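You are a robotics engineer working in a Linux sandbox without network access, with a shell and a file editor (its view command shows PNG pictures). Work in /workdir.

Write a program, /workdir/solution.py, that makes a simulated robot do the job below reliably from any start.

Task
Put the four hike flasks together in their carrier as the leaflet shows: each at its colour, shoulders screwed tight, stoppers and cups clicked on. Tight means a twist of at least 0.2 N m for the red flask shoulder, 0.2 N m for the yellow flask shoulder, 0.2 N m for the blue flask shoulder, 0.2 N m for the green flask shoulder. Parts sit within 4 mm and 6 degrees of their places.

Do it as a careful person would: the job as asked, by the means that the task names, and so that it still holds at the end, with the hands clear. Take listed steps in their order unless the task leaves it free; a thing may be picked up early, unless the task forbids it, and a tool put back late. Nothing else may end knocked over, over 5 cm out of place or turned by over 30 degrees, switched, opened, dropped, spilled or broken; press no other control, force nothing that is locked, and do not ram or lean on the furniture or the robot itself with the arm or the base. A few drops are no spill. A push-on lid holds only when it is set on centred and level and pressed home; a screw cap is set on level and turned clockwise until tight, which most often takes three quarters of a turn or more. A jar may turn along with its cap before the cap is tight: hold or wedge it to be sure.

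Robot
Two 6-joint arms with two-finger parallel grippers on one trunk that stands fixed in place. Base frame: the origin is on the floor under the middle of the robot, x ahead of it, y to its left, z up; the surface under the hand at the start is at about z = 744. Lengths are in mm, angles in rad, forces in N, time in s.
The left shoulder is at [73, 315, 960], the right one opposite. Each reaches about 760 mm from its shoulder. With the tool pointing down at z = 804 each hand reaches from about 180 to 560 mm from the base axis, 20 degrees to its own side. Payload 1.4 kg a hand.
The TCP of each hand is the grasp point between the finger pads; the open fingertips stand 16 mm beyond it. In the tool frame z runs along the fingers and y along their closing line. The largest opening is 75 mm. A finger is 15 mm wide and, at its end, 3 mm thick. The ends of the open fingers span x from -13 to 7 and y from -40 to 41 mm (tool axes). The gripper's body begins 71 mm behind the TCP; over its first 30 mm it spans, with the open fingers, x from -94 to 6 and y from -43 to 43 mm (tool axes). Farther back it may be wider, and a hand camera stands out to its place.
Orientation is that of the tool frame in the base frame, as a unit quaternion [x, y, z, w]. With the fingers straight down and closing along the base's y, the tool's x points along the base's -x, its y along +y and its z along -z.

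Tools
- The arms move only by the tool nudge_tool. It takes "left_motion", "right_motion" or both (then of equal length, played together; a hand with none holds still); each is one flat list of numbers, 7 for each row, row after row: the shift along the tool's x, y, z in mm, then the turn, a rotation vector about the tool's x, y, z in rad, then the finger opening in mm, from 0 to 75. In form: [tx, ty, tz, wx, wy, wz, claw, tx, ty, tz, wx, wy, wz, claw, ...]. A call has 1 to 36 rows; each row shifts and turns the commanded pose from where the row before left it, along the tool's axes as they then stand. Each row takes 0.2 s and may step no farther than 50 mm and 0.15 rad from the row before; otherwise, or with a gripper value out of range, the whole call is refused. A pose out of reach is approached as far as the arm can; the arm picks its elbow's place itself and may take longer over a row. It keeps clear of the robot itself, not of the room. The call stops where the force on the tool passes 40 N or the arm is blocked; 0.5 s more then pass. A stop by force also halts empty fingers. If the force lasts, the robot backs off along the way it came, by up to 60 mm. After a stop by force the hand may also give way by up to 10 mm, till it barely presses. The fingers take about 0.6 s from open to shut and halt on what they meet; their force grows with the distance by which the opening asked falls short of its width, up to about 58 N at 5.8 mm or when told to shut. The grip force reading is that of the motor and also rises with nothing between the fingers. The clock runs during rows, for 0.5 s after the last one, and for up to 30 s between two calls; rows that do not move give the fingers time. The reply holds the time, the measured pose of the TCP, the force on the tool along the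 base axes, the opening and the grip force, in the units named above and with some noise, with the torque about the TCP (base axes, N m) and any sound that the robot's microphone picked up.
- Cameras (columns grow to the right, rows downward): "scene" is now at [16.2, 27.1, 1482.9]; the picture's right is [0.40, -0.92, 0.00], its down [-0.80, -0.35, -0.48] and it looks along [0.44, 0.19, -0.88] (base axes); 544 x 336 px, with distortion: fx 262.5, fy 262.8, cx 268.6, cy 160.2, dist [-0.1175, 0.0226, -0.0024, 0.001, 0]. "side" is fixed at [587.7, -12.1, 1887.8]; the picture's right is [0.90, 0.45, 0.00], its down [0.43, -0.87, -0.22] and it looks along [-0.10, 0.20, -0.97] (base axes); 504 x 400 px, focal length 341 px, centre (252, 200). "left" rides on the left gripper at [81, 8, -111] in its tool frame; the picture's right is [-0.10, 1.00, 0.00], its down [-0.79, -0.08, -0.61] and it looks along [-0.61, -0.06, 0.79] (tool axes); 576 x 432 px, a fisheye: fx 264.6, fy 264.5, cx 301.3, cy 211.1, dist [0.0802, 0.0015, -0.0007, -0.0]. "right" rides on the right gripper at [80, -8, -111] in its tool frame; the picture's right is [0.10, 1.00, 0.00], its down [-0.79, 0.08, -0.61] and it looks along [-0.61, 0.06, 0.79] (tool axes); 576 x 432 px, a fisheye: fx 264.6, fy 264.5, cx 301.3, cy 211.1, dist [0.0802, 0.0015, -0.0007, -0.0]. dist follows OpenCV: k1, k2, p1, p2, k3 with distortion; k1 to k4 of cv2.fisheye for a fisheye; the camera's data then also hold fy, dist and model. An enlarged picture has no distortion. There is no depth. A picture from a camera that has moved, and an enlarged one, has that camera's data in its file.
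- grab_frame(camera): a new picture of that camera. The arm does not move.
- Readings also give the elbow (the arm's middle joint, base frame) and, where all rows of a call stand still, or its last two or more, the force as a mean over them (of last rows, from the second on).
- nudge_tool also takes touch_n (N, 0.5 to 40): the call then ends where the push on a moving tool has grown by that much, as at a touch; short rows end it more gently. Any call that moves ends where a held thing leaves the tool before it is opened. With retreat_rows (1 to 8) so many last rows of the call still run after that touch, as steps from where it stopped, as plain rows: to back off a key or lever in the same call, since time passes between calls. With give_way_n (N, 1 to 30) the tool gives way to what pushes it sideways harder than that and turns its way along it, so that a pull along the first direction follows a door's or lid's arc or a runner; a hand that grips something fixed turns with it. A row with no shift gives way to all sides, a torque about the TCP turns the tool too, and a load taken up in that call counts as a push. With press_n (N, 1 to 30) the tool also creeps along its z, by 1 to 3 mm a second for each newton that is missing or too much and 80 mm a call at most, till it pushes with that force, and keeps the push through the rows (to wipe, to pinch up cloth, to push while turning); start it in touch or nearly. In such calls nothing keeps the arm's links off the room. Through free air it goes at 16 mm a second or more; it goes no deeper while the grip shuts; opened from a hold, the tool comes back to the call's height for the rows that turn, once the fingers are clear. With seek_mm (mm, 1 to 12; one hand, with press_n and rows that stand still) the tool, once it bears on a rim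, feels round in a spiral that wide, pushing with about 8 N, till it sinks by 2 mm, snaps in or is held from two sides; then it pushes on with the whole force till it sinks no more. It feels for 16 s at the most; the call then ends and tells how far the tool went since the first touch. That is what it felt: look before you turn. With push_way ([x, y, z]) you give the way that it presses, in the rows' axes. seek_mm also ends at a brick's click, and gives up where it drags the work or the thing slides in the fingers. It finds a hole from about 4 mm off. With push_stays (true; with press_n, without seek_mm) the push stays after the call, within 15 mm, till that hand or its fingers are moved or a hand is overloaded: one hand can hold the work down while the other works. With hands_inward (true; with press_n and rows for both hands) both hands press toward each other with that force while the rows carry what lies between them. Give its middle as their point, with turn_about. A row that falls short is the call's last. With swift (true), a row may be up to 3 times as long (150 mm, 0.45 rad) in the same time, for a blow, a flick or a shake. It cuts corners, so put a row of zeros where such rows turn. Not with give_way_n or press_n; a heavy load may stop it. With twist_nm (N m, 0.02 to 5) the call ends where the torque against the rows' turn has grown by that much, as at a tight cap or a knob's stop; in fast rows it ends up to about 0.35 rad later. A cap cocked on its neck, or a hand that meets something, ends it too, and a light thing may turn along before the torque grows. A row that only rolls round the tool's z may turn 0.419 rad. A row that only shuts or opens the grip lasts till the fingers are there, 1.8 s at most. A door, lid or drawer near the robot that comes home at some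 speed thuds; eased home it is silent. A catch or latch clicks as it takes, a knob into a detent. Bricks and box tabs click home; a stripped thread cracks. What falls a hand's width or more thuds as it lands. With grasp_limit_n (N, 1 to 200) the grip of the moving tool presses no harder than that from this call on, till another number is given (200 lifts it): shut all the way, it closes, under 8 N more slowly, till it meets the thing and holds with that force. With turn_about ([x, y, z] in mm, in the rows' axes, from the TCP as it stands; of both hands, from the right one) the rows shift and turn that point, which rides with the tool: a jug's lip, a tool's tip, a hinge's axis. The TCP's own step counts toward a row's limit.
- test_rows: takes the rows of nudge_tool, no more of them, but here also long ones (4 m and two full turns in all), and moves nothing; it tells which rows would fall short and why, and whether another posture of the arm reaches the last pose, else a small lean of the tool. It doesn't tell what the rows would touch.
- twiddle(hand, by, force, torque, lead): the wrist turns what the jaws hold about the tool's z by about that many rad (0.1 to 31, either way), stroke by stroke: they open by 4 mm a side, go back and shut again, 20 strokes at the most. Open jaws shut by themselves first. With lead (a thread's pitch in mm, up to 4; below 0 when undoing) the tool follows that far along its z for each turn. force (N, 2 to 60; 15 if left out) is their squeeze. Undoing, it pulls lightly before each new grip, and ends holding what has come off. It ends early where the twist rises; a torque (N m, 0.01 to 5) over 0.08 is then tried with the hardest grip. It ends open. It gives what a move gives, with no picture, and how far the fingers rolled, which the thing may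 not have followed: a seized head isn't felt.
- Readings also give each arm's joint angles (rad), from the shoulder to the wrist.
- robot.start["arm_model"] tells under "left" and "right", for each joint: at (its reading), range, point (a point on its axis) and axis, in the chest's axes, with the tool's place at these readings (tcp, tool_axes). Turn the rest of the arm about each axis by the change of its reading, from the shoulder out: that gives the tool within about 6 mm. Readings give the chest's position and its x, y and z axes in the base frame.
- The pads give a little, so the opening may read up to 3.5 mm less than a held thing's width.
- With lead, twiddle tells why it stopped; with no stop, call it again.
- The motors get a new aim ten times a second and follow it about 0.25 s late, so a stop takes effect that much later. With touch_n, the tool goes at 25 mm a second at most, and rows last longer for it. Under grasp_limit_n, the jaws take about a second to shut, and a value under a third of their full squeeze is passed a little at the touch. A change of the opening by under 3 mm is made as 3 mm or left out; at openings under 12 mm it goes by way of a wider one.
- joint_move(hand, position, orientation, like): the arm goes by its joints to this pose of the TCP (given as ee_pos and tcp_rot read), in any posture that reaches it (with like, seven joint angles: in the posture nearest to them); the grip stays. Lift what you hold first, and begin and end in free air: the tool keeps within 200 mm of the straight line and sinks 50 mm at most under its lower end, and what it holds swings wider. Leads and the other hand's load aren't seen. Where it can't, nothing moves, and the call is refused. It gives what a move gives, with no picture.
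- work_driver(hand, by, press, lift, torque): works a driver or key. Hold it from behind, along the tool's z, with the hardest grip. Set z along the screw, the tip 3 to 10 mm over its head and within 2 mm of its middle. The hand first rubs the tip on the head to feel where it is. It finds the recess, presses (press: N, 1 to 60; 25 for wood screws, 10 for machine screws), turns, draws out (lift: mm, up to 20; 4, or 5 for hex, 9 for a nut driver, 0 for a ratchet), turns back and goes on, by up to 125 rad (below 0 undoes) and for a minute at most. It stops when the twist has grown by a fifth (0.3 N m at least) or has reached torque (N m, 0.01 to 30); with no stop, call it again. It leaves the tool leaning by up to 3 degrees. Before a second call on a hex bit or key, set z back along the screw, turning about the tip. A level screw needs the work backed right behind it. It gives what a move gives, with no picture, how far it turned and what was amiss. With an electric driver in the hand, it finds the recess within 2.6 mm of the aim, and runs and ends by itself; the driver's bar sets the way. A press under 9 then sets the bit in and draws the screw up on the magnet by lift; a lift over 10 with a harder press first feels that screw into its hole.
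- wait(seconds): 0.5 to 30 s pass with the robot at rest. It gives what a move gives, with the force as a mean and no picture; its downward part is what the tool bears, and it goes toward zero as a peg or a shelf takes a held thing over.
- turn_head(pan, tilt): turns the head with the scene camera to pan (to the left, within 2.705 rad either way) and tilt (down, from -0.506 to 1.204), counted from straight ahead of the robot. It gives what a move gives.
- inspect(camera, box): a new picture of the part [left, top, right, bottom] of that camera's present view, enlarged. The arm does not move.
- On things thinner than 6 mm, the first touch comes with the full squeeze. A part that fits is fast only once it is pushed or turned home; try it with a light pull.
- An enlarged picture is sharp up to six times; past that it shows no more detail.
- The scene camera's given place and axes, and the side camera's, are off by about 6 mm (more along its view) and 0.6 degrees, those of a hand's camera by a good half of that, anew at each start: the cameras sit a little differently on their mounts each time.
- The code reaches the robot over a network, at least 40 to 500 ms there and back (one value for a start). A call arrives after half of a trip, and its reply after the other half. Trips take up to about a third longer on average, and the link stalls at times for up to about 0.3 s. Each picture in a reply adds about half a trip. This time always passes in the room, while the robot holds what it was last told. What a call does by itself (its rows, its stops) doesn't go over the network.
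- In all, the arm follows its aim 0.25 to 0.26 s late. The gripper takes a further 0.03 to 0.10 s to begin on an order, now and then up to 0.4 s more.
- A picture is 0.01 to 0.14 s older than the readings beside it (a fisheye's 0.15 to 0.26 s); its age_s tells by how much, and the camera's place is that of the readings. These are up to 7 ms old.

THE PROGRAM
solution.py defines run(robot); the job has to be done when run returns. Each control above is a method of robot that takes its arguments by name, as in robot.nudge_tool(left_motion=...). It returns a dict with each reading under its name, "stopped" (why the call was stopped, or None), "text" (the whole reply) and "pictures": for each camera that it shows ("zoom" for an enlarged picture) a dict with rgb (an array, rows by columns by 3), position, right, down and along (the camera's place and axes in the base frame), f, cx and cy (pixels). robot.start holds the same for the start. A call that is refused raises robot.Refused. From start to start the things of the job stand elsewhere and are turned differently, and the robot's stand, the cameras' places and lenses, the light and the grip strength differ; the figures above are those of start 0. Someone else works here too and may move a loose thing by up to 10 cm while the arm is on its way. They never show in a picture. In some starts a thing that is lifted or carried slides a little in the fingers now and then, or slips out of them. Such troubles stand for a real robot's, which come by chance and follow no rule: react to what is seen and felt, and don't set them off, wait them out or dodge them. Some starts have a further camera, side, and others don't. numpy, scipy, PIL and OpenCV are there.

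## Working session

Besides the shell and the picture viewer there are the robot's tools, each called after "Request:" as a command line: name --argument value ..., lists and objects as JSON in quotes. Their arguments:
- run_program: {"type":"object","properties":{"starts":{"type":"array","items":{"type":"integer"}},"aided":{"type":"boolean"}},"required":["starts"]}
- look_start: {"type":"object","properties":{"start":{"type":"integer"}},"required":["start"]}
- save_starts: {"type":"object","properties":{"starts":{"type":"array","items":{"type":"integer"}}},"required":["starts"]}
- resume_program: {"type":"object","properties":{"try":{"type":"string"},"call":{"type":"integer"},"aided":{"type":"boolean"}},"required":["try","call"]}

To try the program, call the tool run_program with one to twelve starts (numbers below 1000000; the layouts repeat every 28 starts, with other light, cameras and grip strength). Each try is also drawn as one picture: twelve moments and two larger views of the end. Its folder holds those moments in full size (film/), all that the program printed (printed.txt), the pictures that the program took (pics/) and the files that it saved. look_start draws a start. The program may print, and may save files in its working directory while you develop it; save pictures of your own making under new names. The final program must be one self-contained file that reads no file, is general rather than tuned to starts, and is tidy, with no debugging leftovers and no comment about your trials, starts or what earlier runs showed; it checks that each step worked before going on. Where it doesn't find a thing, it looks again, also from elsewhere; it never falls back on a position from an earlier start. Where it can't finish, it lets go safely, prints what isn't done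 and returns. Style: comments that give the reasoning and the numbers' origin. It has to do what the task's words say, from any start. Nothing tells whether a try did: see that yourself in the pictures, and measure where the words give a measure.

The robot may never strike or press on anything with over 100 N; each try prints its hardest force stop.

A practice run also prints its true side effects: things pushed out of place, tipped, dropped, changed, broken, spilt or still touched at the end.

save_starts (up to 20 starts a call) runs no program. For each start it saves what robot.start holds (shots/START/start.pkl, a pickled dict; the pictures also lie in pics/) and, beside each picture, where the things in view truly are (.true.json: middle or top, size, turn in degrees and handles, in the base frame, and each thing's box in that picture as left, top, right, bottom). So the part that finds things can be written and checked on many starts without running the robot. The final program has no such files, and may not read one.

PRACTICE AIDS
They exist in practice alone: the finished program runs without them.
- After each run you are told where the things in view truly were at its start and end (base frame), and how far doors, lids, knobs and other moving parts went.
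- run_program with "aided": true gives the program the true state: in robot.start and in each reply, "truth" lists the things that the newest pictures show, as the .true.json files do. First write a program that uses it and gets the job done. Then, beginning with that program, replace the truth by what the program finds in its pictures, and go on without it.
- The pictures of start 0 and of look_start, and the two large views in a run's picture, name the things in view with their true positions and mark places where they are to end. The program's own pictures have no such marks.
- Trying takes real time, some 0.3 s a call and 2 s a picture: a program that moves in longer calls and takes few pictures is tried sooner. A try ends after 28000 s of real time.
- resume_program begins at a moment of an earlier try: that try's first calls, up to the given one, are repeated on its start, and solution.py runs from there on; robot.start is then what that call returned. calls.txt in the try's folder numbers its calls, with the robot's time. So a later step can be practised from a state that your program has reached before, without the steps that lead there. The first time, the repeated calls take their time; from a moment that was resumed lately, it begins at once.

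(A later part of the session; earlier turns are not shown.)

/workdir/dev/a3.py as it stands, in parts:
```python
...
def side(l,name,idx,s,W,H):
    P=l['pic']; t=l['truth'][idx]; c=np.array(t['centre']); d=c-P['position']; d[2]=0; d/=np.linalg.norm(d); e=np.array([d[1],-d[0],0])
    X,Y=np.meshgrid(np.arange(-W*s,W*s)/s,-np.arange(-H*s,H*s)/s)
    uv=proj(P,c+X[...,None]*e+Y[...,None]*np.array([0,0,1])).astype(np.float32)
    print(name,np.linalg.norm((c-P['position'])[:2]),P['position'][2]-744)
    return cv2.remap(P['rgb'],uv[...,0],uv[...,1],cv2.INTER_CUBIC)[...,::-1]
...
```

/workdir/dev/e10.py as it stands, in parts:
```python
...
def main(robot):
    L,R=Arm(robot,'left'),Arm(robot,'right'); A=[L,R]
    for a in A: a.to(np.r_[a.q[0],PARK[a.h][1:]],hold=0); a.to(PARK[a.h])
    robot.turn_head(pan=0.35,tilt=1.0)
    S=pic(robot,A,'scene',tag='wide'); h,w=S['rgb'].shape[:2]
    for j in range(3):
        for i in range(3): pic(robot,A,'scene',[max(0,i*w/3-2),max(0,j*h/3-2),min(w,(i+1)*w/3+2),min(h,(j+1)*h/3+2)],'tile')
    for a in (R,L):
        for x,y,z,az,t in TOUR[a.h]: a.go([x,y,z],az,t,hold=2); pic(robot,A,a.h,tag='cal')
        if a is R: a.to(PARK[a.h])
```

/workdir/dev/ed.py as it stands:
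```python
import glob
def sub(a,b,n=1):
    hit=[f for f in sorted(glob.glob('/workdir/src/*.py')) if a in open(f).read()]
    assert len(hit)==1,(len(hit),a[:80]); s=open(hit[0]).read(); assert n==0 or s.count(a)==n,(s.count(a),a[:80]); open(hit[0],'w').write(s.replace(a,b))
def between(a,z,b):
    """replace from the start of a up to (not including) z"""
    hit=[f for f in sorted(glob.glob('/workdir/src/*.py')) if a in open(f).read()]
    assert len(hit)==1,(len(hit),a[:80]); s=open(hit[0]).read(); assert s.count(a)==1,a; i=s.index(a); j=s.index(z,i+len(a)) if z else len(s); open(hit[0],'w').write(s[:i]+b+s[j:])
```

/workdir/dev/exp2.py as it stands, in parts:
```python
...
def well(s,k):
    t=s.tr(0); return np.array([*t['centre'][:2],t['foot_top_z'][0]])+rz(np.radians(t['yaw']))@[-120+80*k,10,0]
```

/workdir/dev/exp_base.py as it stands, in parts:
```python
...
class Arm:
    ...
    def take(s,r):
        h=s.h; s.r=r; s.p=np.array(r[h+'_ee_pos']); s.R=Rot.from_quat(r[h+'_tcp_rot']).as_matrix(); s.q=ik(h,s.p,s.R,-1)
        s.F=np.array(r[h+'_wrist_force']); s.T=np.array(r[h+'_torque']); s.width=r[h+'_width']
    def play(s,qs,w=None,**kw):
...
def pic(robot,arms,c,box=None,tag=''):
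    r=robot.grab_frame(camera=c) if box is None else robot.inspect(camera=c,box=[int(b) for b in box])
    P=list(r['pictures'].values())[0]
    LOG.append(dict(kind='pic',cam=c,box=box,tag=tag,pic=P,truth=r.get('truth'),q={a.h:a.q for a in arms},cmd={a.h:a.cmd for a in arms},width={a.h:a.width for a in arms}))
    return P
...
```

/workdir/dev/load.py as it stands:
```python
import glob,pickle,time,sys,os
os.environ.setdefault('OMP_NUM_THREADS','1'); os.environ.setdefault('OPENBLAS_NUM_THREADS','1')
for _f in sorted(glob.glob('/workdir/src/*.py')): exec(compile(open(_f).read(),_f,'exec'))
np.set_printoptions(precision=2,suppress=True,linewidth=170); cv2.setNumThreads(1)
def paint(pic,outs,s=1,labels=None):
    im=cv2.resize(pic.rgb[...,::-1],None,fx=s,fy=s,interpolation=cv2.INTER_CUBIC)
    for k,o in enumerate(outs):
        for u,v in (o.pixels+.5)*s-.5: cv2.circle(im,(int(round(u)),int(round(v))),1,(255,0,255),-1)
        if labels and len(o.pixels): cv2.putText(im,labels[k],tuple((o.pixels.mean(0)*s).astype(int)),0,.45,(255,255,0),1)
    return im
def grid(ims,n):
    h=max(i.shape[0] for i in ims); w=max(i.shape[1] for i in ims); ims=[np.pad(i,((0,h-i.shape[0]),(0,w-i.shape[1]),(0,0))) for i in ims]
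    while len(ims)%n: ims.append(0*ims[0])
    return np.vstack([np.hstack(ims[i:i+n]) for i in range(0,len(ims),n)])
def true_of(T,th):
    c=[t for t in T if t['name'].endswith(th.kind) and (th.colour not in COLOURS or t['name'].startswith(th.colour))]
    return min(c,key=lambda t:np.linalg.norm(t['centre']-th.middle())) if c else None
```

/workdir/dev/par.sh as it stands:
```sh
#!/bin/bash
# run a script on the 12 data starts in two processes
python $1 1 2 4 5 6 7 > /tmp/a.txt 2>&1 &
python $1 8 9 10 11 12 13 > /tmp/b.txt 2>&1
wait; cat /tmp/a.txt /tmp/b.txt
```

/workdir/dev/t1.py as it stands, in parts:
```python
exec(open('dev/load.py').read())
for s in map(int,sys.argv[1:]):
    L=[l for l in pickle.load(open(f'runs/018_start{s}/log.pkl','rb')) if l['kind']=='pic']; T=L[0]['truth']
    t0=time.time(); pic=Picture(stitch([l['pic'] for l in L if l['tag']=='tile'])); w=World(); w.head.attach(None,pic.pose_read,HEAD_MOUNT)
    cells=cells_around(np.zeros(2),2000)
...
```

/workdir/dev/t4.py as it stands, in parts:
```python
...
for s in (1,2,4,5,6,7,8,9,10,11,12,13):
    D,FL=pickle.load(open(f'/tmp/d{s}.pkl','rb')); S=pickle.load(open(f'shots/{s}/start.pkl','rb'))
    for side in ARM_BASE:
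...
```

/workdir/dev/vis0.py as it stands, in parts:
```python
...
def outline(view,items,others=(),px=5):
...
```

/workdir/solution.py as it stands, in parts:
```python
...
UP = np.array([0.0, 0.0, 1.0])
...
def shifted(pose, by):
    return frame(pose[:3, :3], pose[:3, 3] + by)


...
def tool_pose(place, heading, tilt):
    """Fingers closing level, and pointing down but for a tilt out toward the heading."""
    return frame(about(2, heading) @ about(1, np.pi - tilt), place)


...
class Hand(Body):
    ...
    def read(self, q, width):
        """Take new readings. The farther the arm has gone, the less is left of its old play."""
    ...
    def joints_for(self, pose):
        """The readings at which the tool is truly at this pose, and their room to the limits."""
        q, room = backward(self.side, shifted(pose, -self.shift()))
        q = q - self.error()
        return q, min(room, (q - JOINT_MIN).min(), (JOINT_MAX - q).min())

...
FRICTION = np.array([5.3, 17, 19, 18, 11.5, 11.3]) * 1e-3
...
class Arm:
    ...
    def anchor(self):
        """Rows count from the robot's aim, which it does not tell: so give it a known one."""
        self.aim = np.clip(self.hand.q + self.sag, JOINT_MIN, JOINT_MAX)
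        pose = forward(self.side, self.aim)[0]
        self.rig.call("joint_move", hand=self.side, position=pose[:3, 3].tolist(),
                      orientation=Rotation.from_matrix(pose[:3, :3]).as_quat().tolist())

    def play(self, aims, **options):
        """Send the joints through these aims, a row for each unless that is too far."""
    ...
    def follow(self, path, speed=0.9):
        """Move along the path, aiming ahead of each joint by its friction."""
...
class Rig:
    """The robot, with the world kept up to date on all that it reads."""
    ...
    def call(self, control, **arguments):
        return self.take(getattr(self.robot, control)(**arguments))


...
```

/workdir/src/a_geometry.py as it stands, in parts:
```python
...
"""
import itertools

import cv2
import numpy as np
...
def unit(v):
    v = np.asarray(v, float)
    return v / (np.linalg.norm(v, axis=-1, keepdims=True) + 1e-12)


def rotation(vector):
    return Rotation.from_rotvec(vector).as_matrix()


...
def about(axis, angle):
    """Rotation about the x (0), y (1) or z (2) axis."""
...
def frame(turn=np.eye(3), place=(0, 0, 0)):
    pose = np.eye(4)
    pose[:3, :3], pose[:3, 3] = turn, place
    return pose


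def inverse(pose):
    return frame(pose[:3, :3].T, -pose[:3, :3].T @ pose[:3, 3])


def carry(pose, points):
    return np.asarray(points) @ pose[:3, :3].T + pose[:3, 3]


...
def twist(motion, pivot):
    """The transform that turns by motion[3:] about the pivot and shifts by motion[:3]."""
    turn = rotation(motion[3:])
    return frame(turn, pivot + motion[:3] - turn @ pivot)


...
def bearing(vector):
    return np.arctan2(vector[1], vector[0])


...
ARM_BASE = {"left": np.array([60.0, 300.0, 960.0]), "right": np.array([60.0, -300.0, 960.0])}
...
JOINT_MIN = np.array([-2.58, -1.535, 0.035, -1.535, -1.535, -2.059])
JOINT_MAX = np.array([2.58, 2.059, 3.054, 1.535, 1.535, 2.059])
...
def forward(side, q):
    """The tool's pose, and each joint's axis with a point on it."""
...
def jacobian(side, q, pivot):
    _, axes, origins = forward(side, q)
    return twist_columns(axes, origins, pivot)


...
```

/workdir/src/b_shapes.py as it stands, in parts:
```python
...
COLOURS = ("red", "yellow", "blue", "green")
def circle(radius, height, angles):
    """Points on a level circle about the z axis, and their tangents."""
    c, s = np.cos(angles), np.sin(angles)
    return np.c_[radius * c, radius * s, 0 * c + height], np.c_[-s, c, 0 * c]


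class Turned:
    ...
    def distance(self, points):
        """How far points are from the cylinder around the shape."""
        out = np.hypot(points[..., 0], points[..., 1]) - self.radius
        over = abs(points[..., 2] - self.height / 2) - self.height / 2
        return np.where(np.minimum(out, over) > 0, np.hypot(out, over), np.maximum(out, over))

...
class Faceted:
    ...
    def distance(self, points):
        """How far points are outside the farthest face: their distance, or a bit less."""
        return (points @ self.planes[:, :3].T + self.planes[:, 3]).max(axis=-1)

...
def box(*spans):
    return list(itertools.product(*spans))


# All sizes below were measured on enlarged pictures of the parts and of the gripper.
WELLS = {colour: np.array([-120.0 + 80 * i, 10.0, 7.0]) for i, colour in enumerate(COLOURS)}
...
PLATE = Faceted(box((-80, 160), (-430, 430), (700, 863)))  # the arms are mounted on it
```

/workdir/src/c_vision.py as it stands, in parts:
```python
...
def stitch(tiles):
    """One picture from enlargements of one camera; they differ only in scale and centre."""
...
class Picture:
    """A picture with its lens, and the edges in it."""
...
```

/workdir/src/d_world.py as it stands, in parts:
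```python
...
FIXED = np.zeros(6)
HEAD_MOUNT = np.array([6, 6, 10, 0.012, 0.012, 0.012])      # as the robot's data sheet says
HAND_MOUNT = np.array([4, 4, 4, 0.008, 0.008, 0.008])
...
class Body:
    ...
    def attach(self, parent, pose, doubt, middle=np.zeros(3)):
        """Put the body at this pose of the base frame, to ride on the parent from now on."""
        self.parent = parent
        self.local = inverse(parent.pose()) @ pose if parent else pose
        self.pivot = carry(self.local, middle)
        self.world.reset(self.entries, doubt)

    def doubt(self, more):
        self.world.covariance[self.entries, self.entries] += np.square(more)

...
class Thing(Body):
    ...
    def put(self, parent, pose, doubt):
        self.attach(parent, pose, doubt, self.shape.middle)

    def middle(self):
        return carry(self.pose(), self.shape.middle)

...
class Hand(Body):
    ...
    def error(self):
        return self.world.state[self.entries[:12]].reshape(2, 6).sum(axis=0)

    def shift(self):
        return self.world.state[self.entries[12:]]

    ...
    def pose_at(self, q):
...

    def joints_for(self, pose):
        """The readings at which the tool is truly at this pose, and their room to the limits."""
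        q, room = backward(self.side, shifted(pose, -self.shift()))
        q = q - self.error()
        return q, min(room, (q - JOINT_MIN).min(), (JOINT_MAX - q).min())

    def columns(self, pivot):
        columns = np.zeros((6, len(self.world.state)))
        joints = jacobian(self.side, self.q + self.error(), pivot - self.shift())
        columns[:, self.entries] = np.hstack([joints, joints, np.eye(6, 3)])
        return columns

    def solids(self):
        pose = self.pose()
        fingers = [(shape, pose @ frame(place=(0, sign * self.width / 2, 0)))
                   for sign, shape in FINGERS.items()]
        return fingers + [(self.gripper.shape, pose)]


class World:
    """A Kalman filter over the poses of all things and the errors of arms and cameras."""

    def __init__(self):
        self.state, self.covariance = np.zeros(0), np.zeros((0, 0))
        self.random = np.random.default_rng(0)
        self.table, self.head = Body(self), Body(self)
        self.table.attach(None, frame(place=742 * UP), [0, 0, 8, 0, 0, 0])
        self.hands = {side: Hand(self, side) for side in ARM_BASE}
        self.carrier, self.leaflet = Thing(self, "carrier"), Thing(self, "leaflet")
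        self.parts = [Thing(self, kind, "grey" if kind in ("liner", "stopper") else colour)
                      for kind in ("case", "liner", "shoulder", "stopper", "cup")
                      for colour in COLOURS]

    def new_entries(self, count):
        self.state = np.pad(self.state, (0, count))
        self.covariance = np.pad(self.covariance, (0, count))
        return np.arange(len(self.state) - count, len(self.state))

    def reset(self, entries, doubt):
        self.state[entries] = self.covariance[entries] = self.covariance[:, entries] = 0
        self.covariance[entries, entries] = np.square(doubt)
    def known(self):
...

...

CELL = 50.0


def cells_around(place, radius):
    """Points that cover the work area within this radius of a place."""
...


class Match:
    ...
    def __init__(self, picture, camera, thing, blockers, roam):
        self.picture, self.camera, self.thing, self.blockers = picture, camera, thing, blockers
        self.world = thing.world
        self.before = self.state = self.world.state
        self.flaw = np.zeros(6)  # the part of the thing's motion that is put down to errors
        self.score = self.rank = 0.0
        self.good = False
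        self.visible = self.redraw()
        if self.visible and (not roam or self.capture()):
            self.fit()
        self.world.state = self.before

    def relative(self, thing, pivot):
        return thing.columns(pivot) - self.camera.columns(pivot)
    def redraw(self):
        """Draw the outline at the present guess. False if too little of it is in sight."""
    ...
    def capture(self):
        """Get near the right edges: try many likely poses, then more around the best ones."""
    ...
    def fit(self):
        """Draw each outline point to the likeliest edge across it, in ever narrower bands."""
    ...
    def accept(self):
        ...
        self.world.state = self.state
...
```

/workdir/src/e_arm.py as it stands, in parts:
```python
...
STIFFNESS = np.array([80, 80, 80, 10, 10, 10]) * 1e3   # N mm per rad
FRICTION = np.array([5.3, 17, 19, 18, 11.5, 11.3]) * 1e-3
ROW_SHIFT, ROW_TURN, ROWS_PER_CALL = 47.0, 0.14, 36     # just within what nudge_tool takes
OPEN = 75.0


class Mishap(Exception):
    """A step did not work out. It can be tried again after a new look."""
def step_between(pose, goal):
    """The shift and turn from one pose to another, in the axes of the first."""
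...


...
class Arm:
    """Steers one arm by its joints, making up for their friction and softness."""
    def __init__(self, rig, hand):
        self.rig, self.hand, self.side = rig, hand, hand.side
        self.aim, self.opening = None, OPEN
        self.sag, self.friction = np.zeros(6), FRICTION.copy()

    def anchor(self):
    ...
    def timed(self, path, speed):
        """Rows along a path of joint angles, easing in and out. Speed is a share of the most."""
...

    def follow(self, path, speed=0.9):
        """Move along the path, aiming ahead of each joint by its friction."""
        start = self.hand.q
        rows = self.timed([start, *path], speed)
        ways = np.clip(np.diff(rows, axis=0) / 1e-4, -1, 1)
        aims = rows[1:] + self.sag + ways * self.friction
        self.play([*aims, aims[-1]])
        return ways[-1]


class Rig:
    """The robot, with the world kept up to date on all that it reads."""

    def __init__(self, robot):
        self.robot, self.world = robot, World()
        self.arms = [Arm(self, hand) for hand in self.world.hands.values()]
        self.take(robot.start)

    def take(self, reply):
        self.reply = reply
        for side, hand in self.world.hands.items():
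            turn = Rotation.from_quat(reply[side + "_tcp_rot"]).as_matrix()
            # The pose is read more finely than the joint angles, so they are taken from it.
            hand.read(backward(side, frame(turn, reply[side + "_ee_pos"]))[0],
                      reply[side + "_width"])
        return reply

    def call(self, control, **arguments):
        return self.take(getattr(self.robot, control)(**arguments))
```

```bash
cd /workdir && sed -n 8,9p runs/020_start1/calls.txt | cut -c1-400; python - <<'E'
exec(open('dev/ed.py').read())
E
cat > dev/x1.py <<'E'
import pickle
def run(robot):
    rig=Rig(robot); a=rig.arms[0]; h=a.hand; rng=np.random.default_rng(1); L=[]
    rig.arms[1].follow(np.linspace(rig.arms[1].hand.q,[-.6,0,1.6,1.2,0,0],9))
    S=np.array([1,1,-1,1,1,1])
    P=tool_pose([500,250,980],0,.5); q0=h.joints_for(P)[0]; a.follow(np.linspace(h.q,h.joints_for(shifted(P,50*UP))[0],9)); a.follow([q0])
    def rep(tag):
        a.play([q0+S*FRICTION*x*(-1)**(i//3) for i,x in enumerate(np.linspace(2,.5,24))]+[q0]); print(tag,((q0-h.q)*1e3).round())
    rep('first'); rep('again'); rep('again')
    for size in (.0004,.00004):
        for k in range(3 if size>1e-4 else 8): rig.call('nudge_tool',left_motion=[0,100*size,0,0,0,size,75]*36)
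        rep('tiny %g'%size); a.anchor(); rep('anchored')
    for k in range(40): rig.call('nudge_tool',left_motion=[0,0,0,0,0,0,75])
    rep('zeros')
    for k in range(12): rig.call('nudge_tool',left_motion=[10,0,0,0,0,0,75,-10,0,0,0,0,0,75]*18)
    rep('shifts')
    for k in range(12): rig.call('nudge_tool',left_motion=[0,0,0,0,.05,0,75,0,0,0,0,-.05,0,75]*18)
    rep('turns'); print(rig.reply['left_tcp_rot'])
E
cat src/*.py dev/x1.py > solution.py
```

```text
8 26.7 s nudge_tool
9 30.2 s nudge_tool
```

Request:
run_program --starts '[1]' --aided true

```text
start 1: the program ran to its end; ended at 401 s after 92 calls; force stops 0; side effects: none; picture: runs/021_start1/film.png
truly, at the start (base frame, mm): flask carrier middle [565.0, 193.0, 752.0], turned -86.0 degrees; red flask case middle [468.0, 427.0, 794.0], turned -49.0 degrees; flask liner middle [649.0, -17.0, 805.0], turned -17.0 degrees; yellow flask case middle [592.0, 478.0, 794.0], turned -169.0 degrees; flask liner middle [512.0, -311.0, 805.0], turned -67.0 degrees; blue flask case middle [442.0, 631.0, 794.0], turned 83.0 degrees; flask liner middle [679.0, -133.0, 805.0], turned -70.0 degrees; green flask case middle [672.0, 293.0, 794.0], turned 161.0 degrees; flask liner middle [540.0, -53.0, 805.0], turned -32.0 degrees; red flask shoulder middle [319.0, 510.0, 752.0], turned -36.0 degrees; flask stopper middle [559.0, 399.0, 747.0], turned 124.0 degrees; red flask cup middle [552.0, -221.0, 755.0], turned -83.0 degrees; yellow flask shoulder middle [391.0, 196.0, 752.0], turned 16.0 degrees; flask stopper middle [469.0, 248.0, 747.0], turned -86.0 degrees; yellow flask cup middle [433.0, -103.0, 755.0], turned 42.0 degrees; blue flask shoulder middle [426.0, 517.0, 752.0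], turned -166.0 degrees
truly, at the end (base frame, mm): flask carrier middle [565.0, 193.0, 752.0], turned -86.0 degrees; red flask case middle [468.0, 427.0, 794.0], turned -49.0 degrees; flask liner middle [649.0, -17.0, 805.0], turned -17.0 degrees; yellow flask case middle [592.0, 478.0, 794.0], turned -169.0 degrees; flask liner middle [512.0, -311.0, 805.0], turned -67.0 degrees; blue flask case middle [442.0, 631.0, 794.0], turned 83.0 degrees; flask liner middle [679.0, -133.0, 805.0], turned -70.0 degrees; green flask case middle [672.0, 293.0, 794.0], turned 161.0 degrees; flask liner middle [540.0, -53.0, 805.0], turned -32.0 degrees; red flask shoulder middle [319.0, 510.0, 752.0], turned -36.0 degrees; flask stopper middle [559.0, 399.0, 747.0], turned 124.0 degrees; red flask cup middle [552.0, -221.0, 755.0], turned -83.0 degrees; yellow flask shoulder middle [391.0, 196.0, 752.0], turned 16.0 degrees; flask stopper middle [469.0, 248.0, 747.0], turned -86.0 degrees; yellow flask cup middle [433.0, -103.0, 755.0], turned 42.0 degrees; blue flask shoulder middle [426.0, 517.0, 752.0], turned -166.0 degrees
first [ 0. -2. -4.  5.  2. -0.]
again [ 0. -2. -9.  0. -2. -1.]
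again [ 0. -3. -7.  1. -3.  1.]
tiny 0.0004 [  5.  -5.  -1.   1.   0. -35.]
anchored [ 2. -3.  3.  1.  3. -1.]
tiny 4e-05 [ 0. -1. -6.  4. -1. -1.]
anchored [ -3.  -1. -10.   0.  -2.   2.]
zeros [ 1. -5.  1. -2. -0.  1.]
shifts [-3. -5. -3. -1. -2.  0.]
turns [-0. -4. -4.  4. -2.  1.]
[0.0, 0.969, -0.001, 0.245]
```

```bash
cd /workdir && python - <<'E'
exec(open('dev/ed.py').read())
sub('import itertools\n','import itertools\nfrom collections import namedtuple\n')
sub('''ROW_SHIFT, ROW_TURN''','''SHAKE = FRICTION * (1, 1, -1, 1, 1, 1)  # with these signs all joints slide, but the TCP hardly moves
ROW_SHIFT, ROW_TURN''')
sub('''        self.aim, self.opening = None, OPEN
        self.sag, self.friction = np.zeros(6), FRICTION.copy()
''','''        self.aim, self.opening, self.parked = None, OPEN, False
        self.sag = np.zeros(6)  # how far the joints hang from their aim, friction apart
''')
between('''    def follow(self, path, speed=0.9):''','\n\nclass Rig','''    def joints_for(self, pose):
        q, room = self.hand.joints_for(pose)
        if room < -0.03:
            raise Mishap(f"the {self.side} arm does not reach {pose[:3, 3].round()}")
        return q

    def lead(self, q, force):
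        """How far the aim must lead the joints for the pads to push straight down."""
        truly = q + self.hand.error()
        pads = carry(forward(self.side, truly)[0], PAD)
        return self.sag - force * jacobian(self.side, truly, pads)[2] / STIFFNESS

    def follow(self, path, speed=0.9, force=0):
        """Move along the path, aiming ahead of each joint by its friction."""
        rows = self.timed([self.hand.q, *path], speed)
        ways = np.clip(np.diff(rows, axis=0) / 2e-4, -1, 1)
        aims = [q + self.lead(q, force) + way * FRICTION for q, way in zip(rows[1:], ways)]
        self.play(aims + aims[-1:] * 2)

    def line(self, goal, speed=0.3):
        start = self.hand.pose()
        step = step_between(start, goal)
        self.follow([self.joints_for(start @ frame(rotation(part[3:]), part[:3]))
                     for part in np.linspace(step / 6, step, 6)], speed)

    def shake(self, goal, rows=0, strength=1.9):
        """Shift the aim to the goal in so many rows while shaking the joints loose. The shaking
        then dies away, which leaves them where springs and load balance, as if without friction."""
        start = self.hand.q + self.sag if self.aim is None else self.aim
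        aims = [*np.linspace(start, goal, rows + 1)[1:], *[goal] * 12]
        sizes = [strength] * rows + list(np.linspace(strength, 0.6, 12))
        self.play([aim + size * SHAKE * (-1) ** ((i - rows) // 2)
                   for i, (aim, size) in enumerate(zip(aims, sizes))] + [goal] * 2)

    def settle(self, pose, height=4.0):
        """Come to rest within 1.2 mm of the pose, and within this much of its height."""
        q = self.joints_for(pose)
        for _ in range(6):
            self.shake(q + self.sag)
            self.sag = np.clip(self.sag + 0.6 * (q - self.hand.q), -2 * FRICTION, 2 * FRICTION)
            if self.is_at(pose, 1.2, height):
                return
        if not self.is_at(pose, 3.5, height + 2.5):
            self.aim, self.sag = None, np.zeros(6)
            raise Mishap(f"the {self.side} hand does not get to {pose[:3, 3].round()}")

    def is_at(self, pose, sideways, height):
        miss = pose[:3, 3] - self.hand.pose()[:3, 3]
        return np.linalg.norm(miss[:2]) < sideways and abs(miss[2]) < height

    def push(self, force, strength=1.0):
        """Push straight down from where the hand is."""
        self.shake(self.hand.q + self.lead(self.hand.q, force), 2, strength)

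    def relax(self):
        """Take all push and twist off, so that the hand does not jump when it lets go."""
        rest = self.hand.q + self.sag
        self.play(np.linspace(rest if self.aim is None else self.aim, rest, 4)[[1, 2, 3, 3]])

    def fingers(self, opening):
        self.opening = opening
        self.play([self.hand.q + self.sag if self.aim is None else self.aim] * 4)
''')
sub('OPEN = 75.0\n','''OPEN = 75.0
PAD = np.array([-1.0, 0.0, 9.0])  # where parts are held: at any tilt the fingers end 8 mm lower
''')
sub('''        self.shake(q + self.sag)''','''        self.shake(q + self.sag)''')
sub("(-1) ** ((i - rows) // 2)","(-1) ** ((i - rows) // 2 % 2)")
E
cat > src/f_plan.py <<'E'
# ---------------------------------------------------------------------------- planning

# The leaflet's steps. The pads hold a part at the height grip, where it has this width. Its
# foot meets the flask at the height mouth, comes to rest at rest and ends at seat, all counted
# from the floor of the well. At about this tilt the hand sees both the part and its seat.
Step = namedtuple("Step", "grip width mouth rest seat tilt")
STEPS = {
    "case": Step(98, 59.5, 33, 0, 0, 0.5),
    "liner": Step(136, 31, 125.5, 5, 5, 0.5),
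    "shoulder": Step(13.5, 59.7, 151, 120, 114, 0.3),
    "stopper": Step(27.5, 31.2, 154, 139, 138, 0.4),
    "cup": Step(30, 58.5, 169, 132.5, 130.5, 0.4),
}
HOVER = 10.0     # a part is lined up this far over the mouth,
ARRIVE = 35.0    # after it was carried to this height over it
HEADINGS = np.radians(np.arange(-180, 180, 10))
HOPELESS = 30.0  # the cost from which a move is not tried


def opening_for(part):
    return min(STEPS[part.kind].width + 26, OPEN)


def grip_at(part, tilt):
    """The tool's pose in the axes of the part that it holds."""
    return tool_pose(STEPS[part.kind].grip * UP, 0, tilt) @ frame(place=-PAD)


def holding(place, grip, like):
    """The tool's pose for this grip on a round part at this place, heading like another pose."""
    heading = bearing(place[:3, :3].T @ like[:3, 1]) - bearing(grip[:3, 1])
    return place @ frame(about(2, heading)) @ grip


def lowest(shape, turn):
    """How far a round shape reaches below its origin when it is turned like this."""
    return -np.min(shape.profile @ (-np.linalg.norm(turn[:2, 2]), turn[2, 2]))


def stance(shape, heading, lean):
    """A round shape's pose on the table, with its middle over the origin."""
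    turn = about(2, heading) @ about(1, lean)
    return frame(turn, [*(-turn @ shape.middle)[:2], lowest(shape, turn)])


def backed_off(tool, shape, place):
    """The tool drawn up and a little back, till the fingers are 22 mm over the part."""
    top = place[2, 3] + lowest(shape, -place[:3, :3])
    return shifted(tool, [*(-25 * tool[:2, 2]), top + 30 - carry(tool, PAD)[2]])


def hand_balls(opening):
    """Balls (x, y, z, radius) in tool axes that cover fingers, body, motor and camera."""
    balls = [(x, sign * (opening + thick) / 2, z, thick / 2) for sign in (-1, 1)
             for z, back, thick in ((14, -7, 4), (4, -15, 5.5), (-10, -24, 6.5), (-24, -38, 11),
                                    (-40, -64, 18), (-56, -93, 24))
             for x in np.linspace(back + thick / 2, 7 - thick / 2, 3 - back // 40)]
    balls += box((-78, -44, -10), (-28, 0, 28), [-84], [19])
    return np.array(balls + [(-44, 0, -115, 31), (-44, 0, -145, 31), (15, 0, -120, 16),
                             (48, 0, -124, 16), (83, 0, -120, 23)])


class Room:
    """What an arm has to keep clear of, as things stand now."""

    def __init__(self, hand, opening, but=()):
        world, self.hand, self.balls = hand.world, hand, hand_balls(opening)
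        self.floor, self.solids = world.table.pose()[2, 3], [(PLATE, np.eye(4))]
        for thing in world.known():
            if thing.parent is hand:
                skin = np.vstack([circle(thing.shape.radius, z, np.arange(0, 6.2, 0.63))[0]
                                  for z in np.linspace(0, thing.shape.height, 5)])
                skin = carry(inverse(hand.pose()) @ thing.pose(), skin)
                self.balls = np.vstack([self.balls, np.pad(skin, ((0, 0), (0, 1)))])
            elif thing not in but:
                self.solids.append((thing.shape, inverse(thing.pose())))
        self.radii = np.r_[self.balls[:, 3], 36, 42, 45, 42, 42]

    def gaps(self, postures):
        """For each posture, the arm's distance from the table and from each solid."""
        centres = []
        for q in postures:
            tool, axes, (*_, elbow, fourth, wrist, _) = forward(self.hand.side,
                                                                q + self.hand.error())
            centres.append(np.vstack([carry(tool, self.balls[:, :3]), wrist, wrist - 63 * axes[4],
                                      np.linspace(fourth, elbow, 5)[:3]]))
        centres = np.array(centres) + self.hand.shift()
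        gaps = [shape.distance(carry(back, centres)) for shape, back in self.solids]
        return np.min([centres[..., 2] - self.floor, *gaps] - self.radii, axis=2).T

    def costs(self, shape, place, grip, rise):
        """How bad each heading is for taking or leaving a part at a place, by way of this rise:
        for being near things, near the joints' limits, and for a twisted wrist."""
        costs, postures = np.full(len(HEADINGS), np.inf), []
        for i, heading in enumerate(HEADINGS):
            tool = place @ frame(about(2, heading)) @ grip
            q, room = self.hand.joints_for(tool)
            if room > 0 and tool[2, 2] < 0 and abs(tool[2, 1]) < 0.3:
                others, rooms = zip(self.hand.joints_for(shifted(tool, rise * UP)),
                                    self.hand.joints_for(backed_off(tool, shape, place)))
                if min(rooms) > 0:
                    costs[i] = (0.12 / (min(room, *rooms) + 0.02) + q[4] ** 2 + 0.15 * q[5] ** 2
                                + 10 * abs(tool[2, 1]))
                    postures += [q, *others]
        if postures:
            gaps = self.gaps(postures).reshape(len(postures) // 3, 3, -1).min(axis=1)
            costs[costs < np.inf] += nearness(gaps)
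        return costs

    def route(self, start, goal):
        """A short and clear path of joint angles: up and in, across, out and down."""
        def corners(q):
            return [np.clip(q + (0, -up - back, back, up, 0, 0), JOINT_MIN, JOINT_MAX)
                    for up in (0, 0.12, 0.28, 0.5) for back in (0, 0.3, 0.7)]

        def length(a, b):
            return np.linalg.norm((a - b) * (1, 1, 0.8, 0.5, 0.4, 0.3))

        def leg(a, b):
            return np.linspace(a, b, int(length(a, b) / 0.05) + 2)

        def ends(q):
            return [(c, length(q, c), self.gaps(leg(q, c)).min(axis=0)) for c in corners(q)]

        def cost(way, gaps):
            return 0.8 * way + nearness(gaps - 10)  # a moving arm strays by some 10 mm

        choices = [(a, b, out + length(a, b) + down, np.minimum(first, last))
                   for (a, out, first), (b, down, last) in box(ends(start), ends(goal))]
        best, path = np.inf, None
        for a, b, way, gaps in sorted(choices, key=lambda choice: cost(*choice[2:])):
            if cost(way, gaps) > best - 0.05:
                break
            total = cost(way, np.minimum(gaps, self.gaps(leg(a, b)).min(axis=0)))
            if total < best:
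                best, path = total, [*leg(start, a), *leg(a, b), *leg(b, goal)]
        if best > cost(0, self.gaps([start, goal]).min(axis=0)) + HOPELESS:
            raise Mishap(f"the {self.hand.side} arm has no clear way")
        return path


def nearness(gaps):
    """A cost for each gap under 50 mm: 1 at 10 mm, and hopeless at a touch."""
    return (12 / np.clip(gaps, 0.3, 50) - 12 / 50 + np.maximum(-gaps, 0)).sum(axis=-1)


def best_stroke(costs):
    """The cost and the two end headings of the best span for screwing stroke by stroke."""
    spans = [(costs[i:j + 1].max() + 2.5 / (HEADINGS[j] - HEADINGS[i]), HEADINGS[j], HEADINGS[i])
             for i in range(len(costs)) for j in range(i + 2, min(i + 14, len(costs)))]
    return min(spans)


# The arm takes the part with this grip and about this pose of the tool, and brings it to the
# place: its seat, or else a spot on the table from which it can be taken better.
Move = namedtuple("Move", "cost arm part grip tool place final")


class Planner:
    """Chooses arm, grip and way for a part. The same tilt of the hand has to do at both ends of
    a move, but as all parts are round, the headings are free."""

    def __init__(self, arms, part, flask):
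        self.arms, self.part, self.flask, self.step = arms, part, flask, STEPS[part.kind]
        self.seat = flask.place(self.step.seat)
        self.seat_costs = {}

    def leaving(self, arm, grip, place, final):
        """The cost of leaving the part at the place, and the tool's pose for it."""
        room = Room(arm.hand, opening_for(self.part), [self.part, *self.flask.parts * final])
        costs = room.costs(self.part.shape, place, grip,
                           ARRIVE + final * (self.step.mouth - self.step.seat))
        cost, heading = costs.min(), HEADINGS[costs.argmin()]
        if final and self.part.kind == "shoulder":
            cost, *ends = best_stroke(costs)
            heading = np.mean(ends)
        return cost, place @ frame(about(2, heading)) @ grip

    def takings(self, place):
        """The ways to take the part from this place, best first, as moves without a goal."""
        upright = place[2, 2] > 0.9
        moves = []
        for arm in self.arms:
            room = Room(arm.hand, opening_for(self.part), [self.part])
            for tilt in np.arange(0.1, 1.45, 0.1) if upright else np.arange(-3.1, 3.15, 0.2):
                grip = grip_at(self.part, tilt)
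                costs = room.costs(self.part.shape, place, grip, ARRIVE)
                gaps = self.part.shape.distance(carry(grip, room.balls[:, :3])) - room.balls[:, 3]
                if costs.min() < HOPELESS and gaps.min() > 4:
                    tool = place @ frame(about(2, HEADINGS[costs.argmin()])) @ grip
                    cost = costs.min() + 3 * (np.arccos(-tool[2, 2]) - self.step.tilt) ** 2
                    moves.append(Move(cost, arm, self.part, grip, tool, None, False))
        return sorted(moves, key=lambda move: move.cost)

    def direct(self, takings):
        """The best of these takings, with the seat as its goal."""
        best = Move(np.inf, *[None] * 6)
        for move in takings:
            key = move.arm, move.grip.tobytes()
            if key not in self.seat_costs:
                self.seat_costs[key] = self.leaving(move.arm, move.grip, self.seat, True)[0]
            if move.cost + self.seat_costs[key] < best.cost:
                best = move._replace(cost=move.cost + self.seat_costs[key], place=self.seat,
                                     final=True)
        return best

    def by_way_of(self, takings, places, best):
        """The best move to one of these places, given with the cost from there on, if it
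        beats the best so far. Setting a part down and taking it again costs 3 in itself."""
        for place, onward in places:
            for move in takings:
                cost = move.cost + onward + 3
                if cost < best.cost:
                    cost += self.leaving(move.arm, move.grip, place, False)[0]
                    if cost < best.cost:
                        best = move._replace(cost=cost, place=place)
        return best

    def next_move(self, spots):
        """The best first move; spots are free points of the table."""
        shape, takings = self.part.shape, self.takings(self.part.pose())
        best = self.direct(takings)
        if takings and best.cost > takings[0].cost + 6:
            places = [frame(place=spot) for spot in spots]
            best = self.by_way_of(takings, [(place, self.direct(self.takings(place)).cost)
                                            for place in places], best)
        if best.cost > HOPELESS and self.part.pose()[2, 2] < 0.9:
            # It cannot be stood up in one go: lay it down with its top toward an arm first.
            places = [shifted(stance(shape, bearing(base - spot), np.pi / 2), spot)
                      for spot in spots[:3] for base in ARM_BASE.values()]
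            best = self.by_way_of(takings, [(place, 0) for place in places], best)
        return best


E
cat > src/g_sight.py <<'E'
# ---------------------------------------------------------------------------- looking

# Postures in which the arms are high, and out of the head's view and of each other's way.
PARKED = {"left": np.array([1.9, 0.15, 1.45, 1.0, 0, 0]),
          "right": np.array([-0.6, 0, 1.6, 1.2, 0, 0])}
# Poses (place, heading, tilt) from which the hand cameras overlook the table. All joints differ
# among them, which tells the joints' errors apart.
LOOKOUTS = {
    "right": [((400, -50, 1020), 1.2, 0.6), ((300, 50, 990), 0.1, 0.45),
              ((350, -20, 980), 0.9, 0.2), ((330, -250, 1000), 0.2, 0.6)],
    "left": [((330, 400, 990), -0.5, 0.45), ((330, 60, 1000), 0.3, 0.5),
             ((360, 250, 980), 0, 0.15), ((400, 300, 1040), 0.1, 0.7),
             ((280, 560, 990), 0.7, 0.4)],
}
HEAD_PANS = (0.35, -0.15, 0.8)  # from the first, the head sees all that the arms can reach
LOOSE = np.array([1, 1, 0, 0, 0, 0.004])  # how a thing on the table shifts, for each mm


class Sight:
    """Keeps the world in step with what the cameras see."""

    def __init__(self, rig):
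        self.rig, self.world = rig, rig.world
        self.calibrated = set()

    def picture(self, camera, part=None):
        reply = (self.rig.call("inspect", camera=camera, box=[int(edge) for edge in part])
                 if part is not None else self.rig.call("grab_frame", camera=camera))
        return next(iter(reply["pictures"].values()))

    def review(self, picture, camera):
        """Fit all known things to the picture, those first that tell most about the camera."""
        world, matches = self.world, {}
        eye = camera.pose()[:3, 3]
        for thing in sorted(world.known(), key=lambda thing: (
                thing is not world.carrier, thing is world.leaflet,
                np.linalg.norm(thing.middle() - eye) / thing.shape.reach)):
            matches[thing] = match = world.match(picture, camera, thing)
            if match.good:
                match.accept()
                self.calibrated.add(camera)
            elif camera not in self.calibrated:
                break
        return matches

    def look(self, arm):
        """Look through a hand's camera. Gives the picture and each thing's match with it."""
        hand, picture = arm.hand, Picture(self.picture(arm.side))
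        if not hand.camera.parent:
            mount = inverse(forward(arm.side, hand.q)[0]) @ picture.pose_read
            hand.camera.attach(hand, hand.pose() @ mount, HAND_MOUNT)
        for thing in self.world.known():
            thing.doubt(0.15 * LOOSE)
        return picture, self.review(picture, hand.camera)

    def tour(self, arm):
        """Look from each of an arm's lookouts."""
        for place, heading, tilt in LOOKOUTS[arm.side]:
            self.rig.travel(arm, tool_pose(place, heading, tilt))
            picture, _ = self.look(arm)
            fingers = self.world.match(picture, arm.hand.camera, arm.hand.gripper)
            if fingers.good and arm.opening == OPEN:
                fingers.accept()
            yield picture

    def overview(self, pan):
        """The head's view of the table, from 3 x 3 enlargements: a stopper is 10 px wide in one."""
        for arm in self.rig.arms:
            self.rig.park(arm)
        self.rig.call("turn_head", pan=pan, tilt=1.0)
        size = np.tile(self.rig.robot.start["pictures"]["scene"]["rgb"].shape[1::-1], 2)
        picture = Picture(stitch([
            self.picture("scene", np.clip((i, j, i + 1, j + 1) * size / 3 + (-2, -2, 2, 2), 0, size))
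            for i, j in box(range(3), range(3))]))
        self.world.head.attach(None, picture.pose_read, HEAD_MOUNT)
        self.calibrated.add(self.world.head)
        for thing, match in self.review(picture, self.world.head).items():
            if match.gone and thing.parent is self.world.table:
                thing.parent = None
        return picture

    def search(self, picture, camera, things, cells, fallen=False):
        """Search the cells for these things, standing upright or, if fallen, in any way."""
        for _, like in itertools.groupby(things, key=str):
            like = list(like)
            if like[0].kind in STEPS:
                leans = [(0, 0)] + fallen * [(0, np.pi), *box(HEADINGS[::2], [np.pi / 2])]
                stances = [stance(like[0].shape, *lean) for lean in leans]
            else:  # the carrier may be turned any way; the leaflet faces the robot
                turns = np.arange(0, 2 * np.pi, 0.06) if like[0].kind == "carrier" \
                    else np.arange(-0.5, 0.5, 0.025)
                stances = [frame(about(2, turn)) for turn in turns]
            self.world.search(picture, camera, like, stances, cells)

    def lost(self):
        return [thing for thing in (self.world.carrier, *self.world.parts) if not thing.parent]

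    def search_all(self, picture, camera, fallen):
        world = self.world
        # The search takes long for a thing that may be turned, so begin in the likeliest area.
        for cells in (cells_around(WORK_MIDDLE, 200), cells_around(WORK_MIDDLE, 1000)):
            if not world.carrier.parent:
                self.search(picture, camera, [world.carrier], cells)
        if world.carrier.parent:
            if not world.leaflet.parent:
                behind = world.carrier.middle() + (200, 0, 0)
                self.search(picture, camera, [world.leaflet], cells_around(behind, 150))
            self.search(picture, camera, sorted(self.lost(), key=lambda part: -part.shape.height),
                        cells_around(WORK_MIDDLE, 1000), fallen)

    def views(self):
        """Ever more views of the table, with their cameras."""
        yield self.overview(HEAD_PANS[0]), self.world.head
        for arm in self.rig.arms if self.world.carrier.parent else ():
            for picture in self.tour(arm):
                if arm.hand.camera in self.calibrated:
                    yield picture, arm.hand.camera
        for pan in HEAD_PANS[1:]:
            yield self.overview(pan), self.world.head

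    def find_lost(self, fallen):
        """Look for all things whose place is not known, from one view after the other."""
        for picture, camera in self.views():
            self.search_all(picture, camera, fallen)
            if not self.lost():
                return

    def confirm(self, arm, thing):
        """Make sure that the thing is where the hand is about to work on it."""
        before = thing.middle()
        thing.doubt(3 * LOOSE)
        picture, matches = self.look(arm)
        for other, match in matches.items():
            if other.parent is self.world.table and other is not self.world.leaflet and (
                    match.gone or (other is thing and not match.good)):
                # Someone may have moved it, by up to 100 mm. If it is not found, a thing that
                # is only in the way is still kept clear of at its old place.
                old = other.pose()
                self.search(picture, arm.hand.camera, [other], cells_around(other.middle(), 110))
                if not other.parent and other is not thing:
                    other.put(self.world.table, old, 3 * LOOSE)
        if not thing.parent or np.linalg.norm(thing.middle() - before) > 12:
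            raise Mishap(f"the {thing} is no longer where it was")


E
cat > src/h_job.py <<'E'
# ---------------------------------------------------------------------------- the job

IN_HAND = np.array([1.0, 0.4, 1.0, 0.006, 0.012, 0.006])  # doubt of a part just taken (tool axes)
IN_FLASK = np.array([1.0, 1.0, 3.0, 0.02, 0.02, 0])       # and of one just left in its flask
TIGHT = 0.3      # N m: the 0.2 that are asked for, and three times the scatter of the reading
PITCH = 3.0      # mm that a shoulder sinks in a turn
SEATED = 2.5     # mm that a part may be off its seat: the 4 that are allowed, less the doubt


class Flask:
    """A well of the carrier, with the parts that are done in it."""

    def __init__(self, world, colour):
        self.carrier, self.colour, self.parts = world.carrier, colour, []

    def place(self, height):
        """An upright pose this far above the well's floor, in line with the topmost part."""
        floor = carry(self.carrier.pose(), WELLS[self.colour])
        if self.parts:
            floor[:2] = carry(self.parts[-1].pose(), self.parts[-1].shape.height * UP)[:2]
        return frame(place=floor + height * UP)

    def miss(self, part):
        """How far the part's foot is beside its seat, and how far above it."""
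        miss = part.pose()[:3, 3] - self.place(STEPS[part.kind].seat)[:3, 3]
        return np.linalg.norm(miss[:2]), miss[2]

    def has_in_mouth(self, part):
        step, (beside, above) = STEPS[part.kind], self.miss(part)
        return beside < 5 and above < step.rest - step.seat + 4 and part.pose()[2, 2] > 0.99


class Job:
    """The steps of the work, each with its check."""

    def __init__(self, robot):
        self.rig = Rig(robot)
        self.world, self.sight = self.rig.world, Sight(self.rig)
        self.flasks = [Flask(self.world, colour) for colour in COLOURS]
        self.table_edges = None

    def survey(self):
        self.sight.find_lost(fallen=False)
        if not self.world.carrier.parent:
            raise Mishap("the carrier is not to be seen")
        for arm in self.rig.arms:
            list(self.sight.tour(arm))
        # Between the things that stand on it, there is surely table.
        self.table_edges = ConvexHull([thing.pose()[:2, 3]
                                       for thing in self.world.known()]).equations

    def free_spots(self, part):
        """A few points of the table with much room around them, where both arms work well."""
        spots = np.array(box(range(260, 560, 15), range(-250, 600, 15),
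                             [self.world.table.pose()[2, 3]]))
        spots = spots[(spots[:, :2] @ self.table_edges[:, :2].T + self.table_edges[:, 2]).max(1) < 0]
        room = self.world.room(spots + 10 * UP, part) - part.shape.radius
        merit = np.minimum(room, 70) - 0.12 * np.linalg.norm(spots[:, :2] - (370, 30), axis=1)
        chosen = []
        for spot in spots[room > 15][np.argsort(-merit[room > 15])]:
            if all(np.linalg.norm(spot - other) > 60 for other in chosen):
                chosen.append(spot)
        return chosen[:8]

    def holds(self, arm, part):
        """The pads give by up to 3.5 mm; a part that has slid may be held at a narrower place."""
        return arm.opening == 0 and -9 < arm.hand.width - STEPS[part.kind].width < 3

    def take(self, move):
        """Grip the part where it is."""
        arm, part, hand = move.arm, move.part, move.arm.hand
        arm.opening = opening_for(part)
        self.rig.travel(arm, backed_off(move.tool, part.shape, part.pose()))
        self.sight.confirm(arm, part)
        tool = holding(part.pose(), move.grip, move.tool)
        arm.settle(backed_off(tool, part.shape, part.pose()))
        arm.line(shifted(tool, 3 * UP))
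        arm.settle(tool, 1.5)
        self.sight.confirm(arm, part)
        tool = holding(part.pose(), move.grip, move.tool)
        if not arm.is_at(tool, 2, 2):
            arm.settle(tool, 1.5)
        self.close_on(arm, part)

    def close_on(self, arm, part):
        hand = arm.hand
        own = inverse(hand.pose()) @ part.pose()
        arm.fingers(0)
        if not self.holds(arm, part):
            raise Mishap(f"the fingers closed to {hand.width} mm on the {part}")
        # The pads centre the part between them, and turn it parallel to them.
        pinched = carry(own, STEPS[part.kind].grip * UP)
        turn = np.cross(own[:3, 2], unit(own[:3, 2] * (1, 0, 1)))
        own = twist(np.r_[0, -pinched[1], 0, turn], pinched) @ own
        part.attach(hand, hand.pose() @ own, IN_HAND, STEPS[part.kind].grip * UP)

    def measure_held(self, arm, part):
        """Look how the part sits in the fingers now, as it may have slid. Gives the grip."""
        picture, matches = self.sight.look(arm)
        match = matches.get(part)
        if not self.holds(arm, part):
            raise Mishap(f"the {part} has left the fingers")
        if not (match and match.good):
            part.doubt(IN_HAND * (5, 1, 5, 2, 8, 2))
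            match = self.world.match(picture, arm.hand.camera, part)
            if match.good:
                match.accept()
        return inverse(part.pose()) @ arm.hand.pose()

    def line_up(self, arm, part, place, like):
        """Bring the held part exactly to the place, which is a function as each look refines it."""
        for _ in range(4):
            grip = self.measure_held(arm, part)
            miss = part.pose()[:3, 3] - place()[:3, 3]
            if np.linalg.norm(miss[:2]) < 1.3 and abs(miss[2]) < 5:
                break
            tool = holding(place(), grip, like)
            if not arm.is_at(tool, 8, 8):
                arm.line(shifted(tool, 4 * UP))
            arm.settle(tool)
        return grip

    def carry_to(self, arm, part, flask, place, final):
        """Carry the held part to above the place. Gives the tool's pose for leaving it there."""
        grip, step = inverse(part.pose()) @ arm.hand.pose(), STEPS[part.kind]
        cost, tool = Planner([arm], part, flask).leaving(
            arm, holding(np.eye(4), grip, np.eye(4)), place, final)
        if cost == np.inf:
            raise Mishap(f"the {part} sits awkwardly in the fingers")
        self.rig.travel(arm, shifted(tool, (ARRIVE + final * (step.mouth - step.seat)) * UP))
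        part.doubt(IN_HAND * (1, 0, 1, 0, 1, 0))
        return tool

    def let_go(self, arm, part, parent, doubt):
        """Open the fingers, draw back and look where the part has stayed."""
        pose = part.pose()
        arm.relax()
        part.put(parent, pose, doubt)
        arm.fingers(opening_for(part))
        tool = arm.hand.pose()
        aside = (carry(pose, STEPS[part.kind].grip * UP) - tool[:3, 3]) @ tool[:3, 1]
        arm.line(backed_off(shifted(tool, aside * tool[:3, 1]), part.shape, pose))

    def set_down(self, arm, part, flask, place):
        tool = self.carry_to(arm, part, flask, place, False)
        grip = self.line_up(arm, part, lambda: shifted(place, HOVER * UP), tool)
        arm.shake(arm.joints_for(holding(shifted(place, -5 * UP), grip, tool)) + arm.sag, 6)
        self.let_go(arm, part, self.world.table, FIXED)
        part.put(self.world.table, place, 3 * LOOSE)
        self.sight.confirm(arm, part)

    def insert(self, arm, part, flask):
        """Lower the held part into or onto the flask, till it rests there."""
        step = STEPS[part.kind]
        tool = self.carry_to(arm, part, flask, flask.place(step.seat), True)
        # The camera is least sure along its view, so further tries go nearer and farther first.
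        ahead, aside = np.cross(tool[:3, 1], UP), tool[:3, 1]
        for offset in (0 * ahead, 3 * ahead, -3 * ahead, 2.5 * aside, -2.5 * aside):
            grip = self.line_up(arm, part,
                                lambda: shifted(flask.place(step.mouth + HOVER), offset), tool)

            def tool_at(height):
                return holding(flask.place(height), grip, tool)
            entered = step.mouth - 14
            arm.shake(arm.joints_for(shifted(tool_at(entered), offset)) + arm.sag, 10)
            if flask.miss(part)[1] + step.seat < step.mouth - 6:
                if entered - step.rest > 20:
                    arm.line(tool_at(step.rest + 10), 0.2)
                arm.shake(arm.joints_for(tool_at(step.rest - 3)) + arm.sag, 8)
                arm.push(4, 1.5)
                if flask.miss(part)[1] + step.seat < step.rest + 3:
                    return
            arm.relax()
            arm.line(tool_at(step.mouth + HOVER))
        raise Mishap(f"the {part} does not go into the {flask.colour} flask")

    def click_on(self, arm, part):
        """Press ever harder till the part snaps home. Push fits take up to about 25 N."""
        for force in (12, 19, 25, 30, 34):
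            if "snap" in self.rig.heard:
                return
            arm.push(force)
        if "snap" not in self.rig.heard:
            raise Mishap(f"the {part} did not click")

    def twist_on(self, arm, axis):
        """The torque with which the work resists a clockwise turn about this upright axis."""
        reply = self.rig.call("wait", seconds=0.6)
        lever = (arm.hand.pose()[:3, 3] - axis) / 1000
        return reply[arm.side + "_torque"][2] + np.cross(lever, reply[arm.side + "_wrist_force"])[2]

    def screw(self, arm, part, flask):
        """Turn the shoulder clockwise, stroke by stroke, till it is tight.

        A push wedges the case on the floor of its well. That holds about 0.028 N m for each
        newton, and then slips, so the thread cannot be overdone. The arm's own friction is
        in the torque reading, too: the free strokes, which all end alike, tell how much."""
        step = STEPS["shoulder"]
        grip = grip_at(part, np.arccos(-arm.hand.pose()[2, 2]))
        room = Room(arm.hand, OPEN, flask.parts)
        _, first, last = best_stroke(room.costs(part.shape, flask.place(step.seat), grip, HOVER))
        heading, turned, force, free = bearing(arm.hand.pose()[:3, 1]) - np.pi / 2, 0.0, 9, []
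        travel = (step.rest - step.seat) / PITCH * 2 * np.pi

        def arc(start, end):
            place = flask.place(step.seat + flask.miss(part)[1])
            return [place @ frame(about(2, at)) @ grip for at in np.linspace(start, end, 13)[1:]]

        while turned < 2 * travel:
            path = [arm.joints_for(pose) for pose in arc(heading, last)]
            arm.play([arm.hand.q + arm.lead(arm.hand.q, force)] * 3)
            arm.follow(path, 0.9, force)
            turned += heading - last
            torque = self.twist_on(arm, part.middle())
            rise = torque - np.median(free) if free else 0
            print('stroke', round(turned, 1), round(torque, 2), round(rise, 2), force, np.round(flask.miss(part), 1))
            if rise > TIGHT:
                return
            if rise > 0.12 or turned > 1.3 * travel:
                force = min(force + 5, 24)
            else:
                free.append(torque)
            arm.relax()
            part.put(self.world.carrier, flask.place(step.seat + flask.miss(part)[1]), IN_FLASK / 3)
            arm.fingers(OPEN)
            back = arc(last, first)
            arm.follow([arm.joints_for(pose) for pose in back])
            self.sight.look(arm)
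            arm.settle(arc(last, first)[-1], 2)
            self.close_on(arm, part)
            heading = first
        raise Mishap(f"the {part} does not get tight")

    def carry_out(self, move, flask):
        arm, part = move.arm, move.part
        in_mouth = move.final and flask.has_in_mouth(part)
        self.take(move)
        self.rig.heard = ""
        if not in_mouth:
            arm.line(shifted(arm.hand.pose(), ARRIVE * UP))
            if not move.final:
                return self.set_down(arm, part, flask, move.place)
            self.insert(arm, part, flask)
        try:
            if part.kind == "shoulder":
                self.screw(arm, part, flask)
            elif part.kind in ("stopper", "cup"):
                self.click_on(arm, part)
        finally:
            self.let_go(arm, part, self.world.carrier, IN_FLASK)
        match = self.sight.look(arm)[1][part]
        print('end', np.round(flask.miss(part), 1), round(match.score, 2))
        if match.gone:
            part.parent = None
        if match.gone or np.abs(flask.miss(part)).max() > SEATED:
            raise Mishap(f"the {part} does not sit right")
        flask.parts.append(part)

    def recover(self, flask):
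        """Get both hands empty and clear after a mishap."""
        for arm in self.rig.arms:
            for part in self.world.parts:
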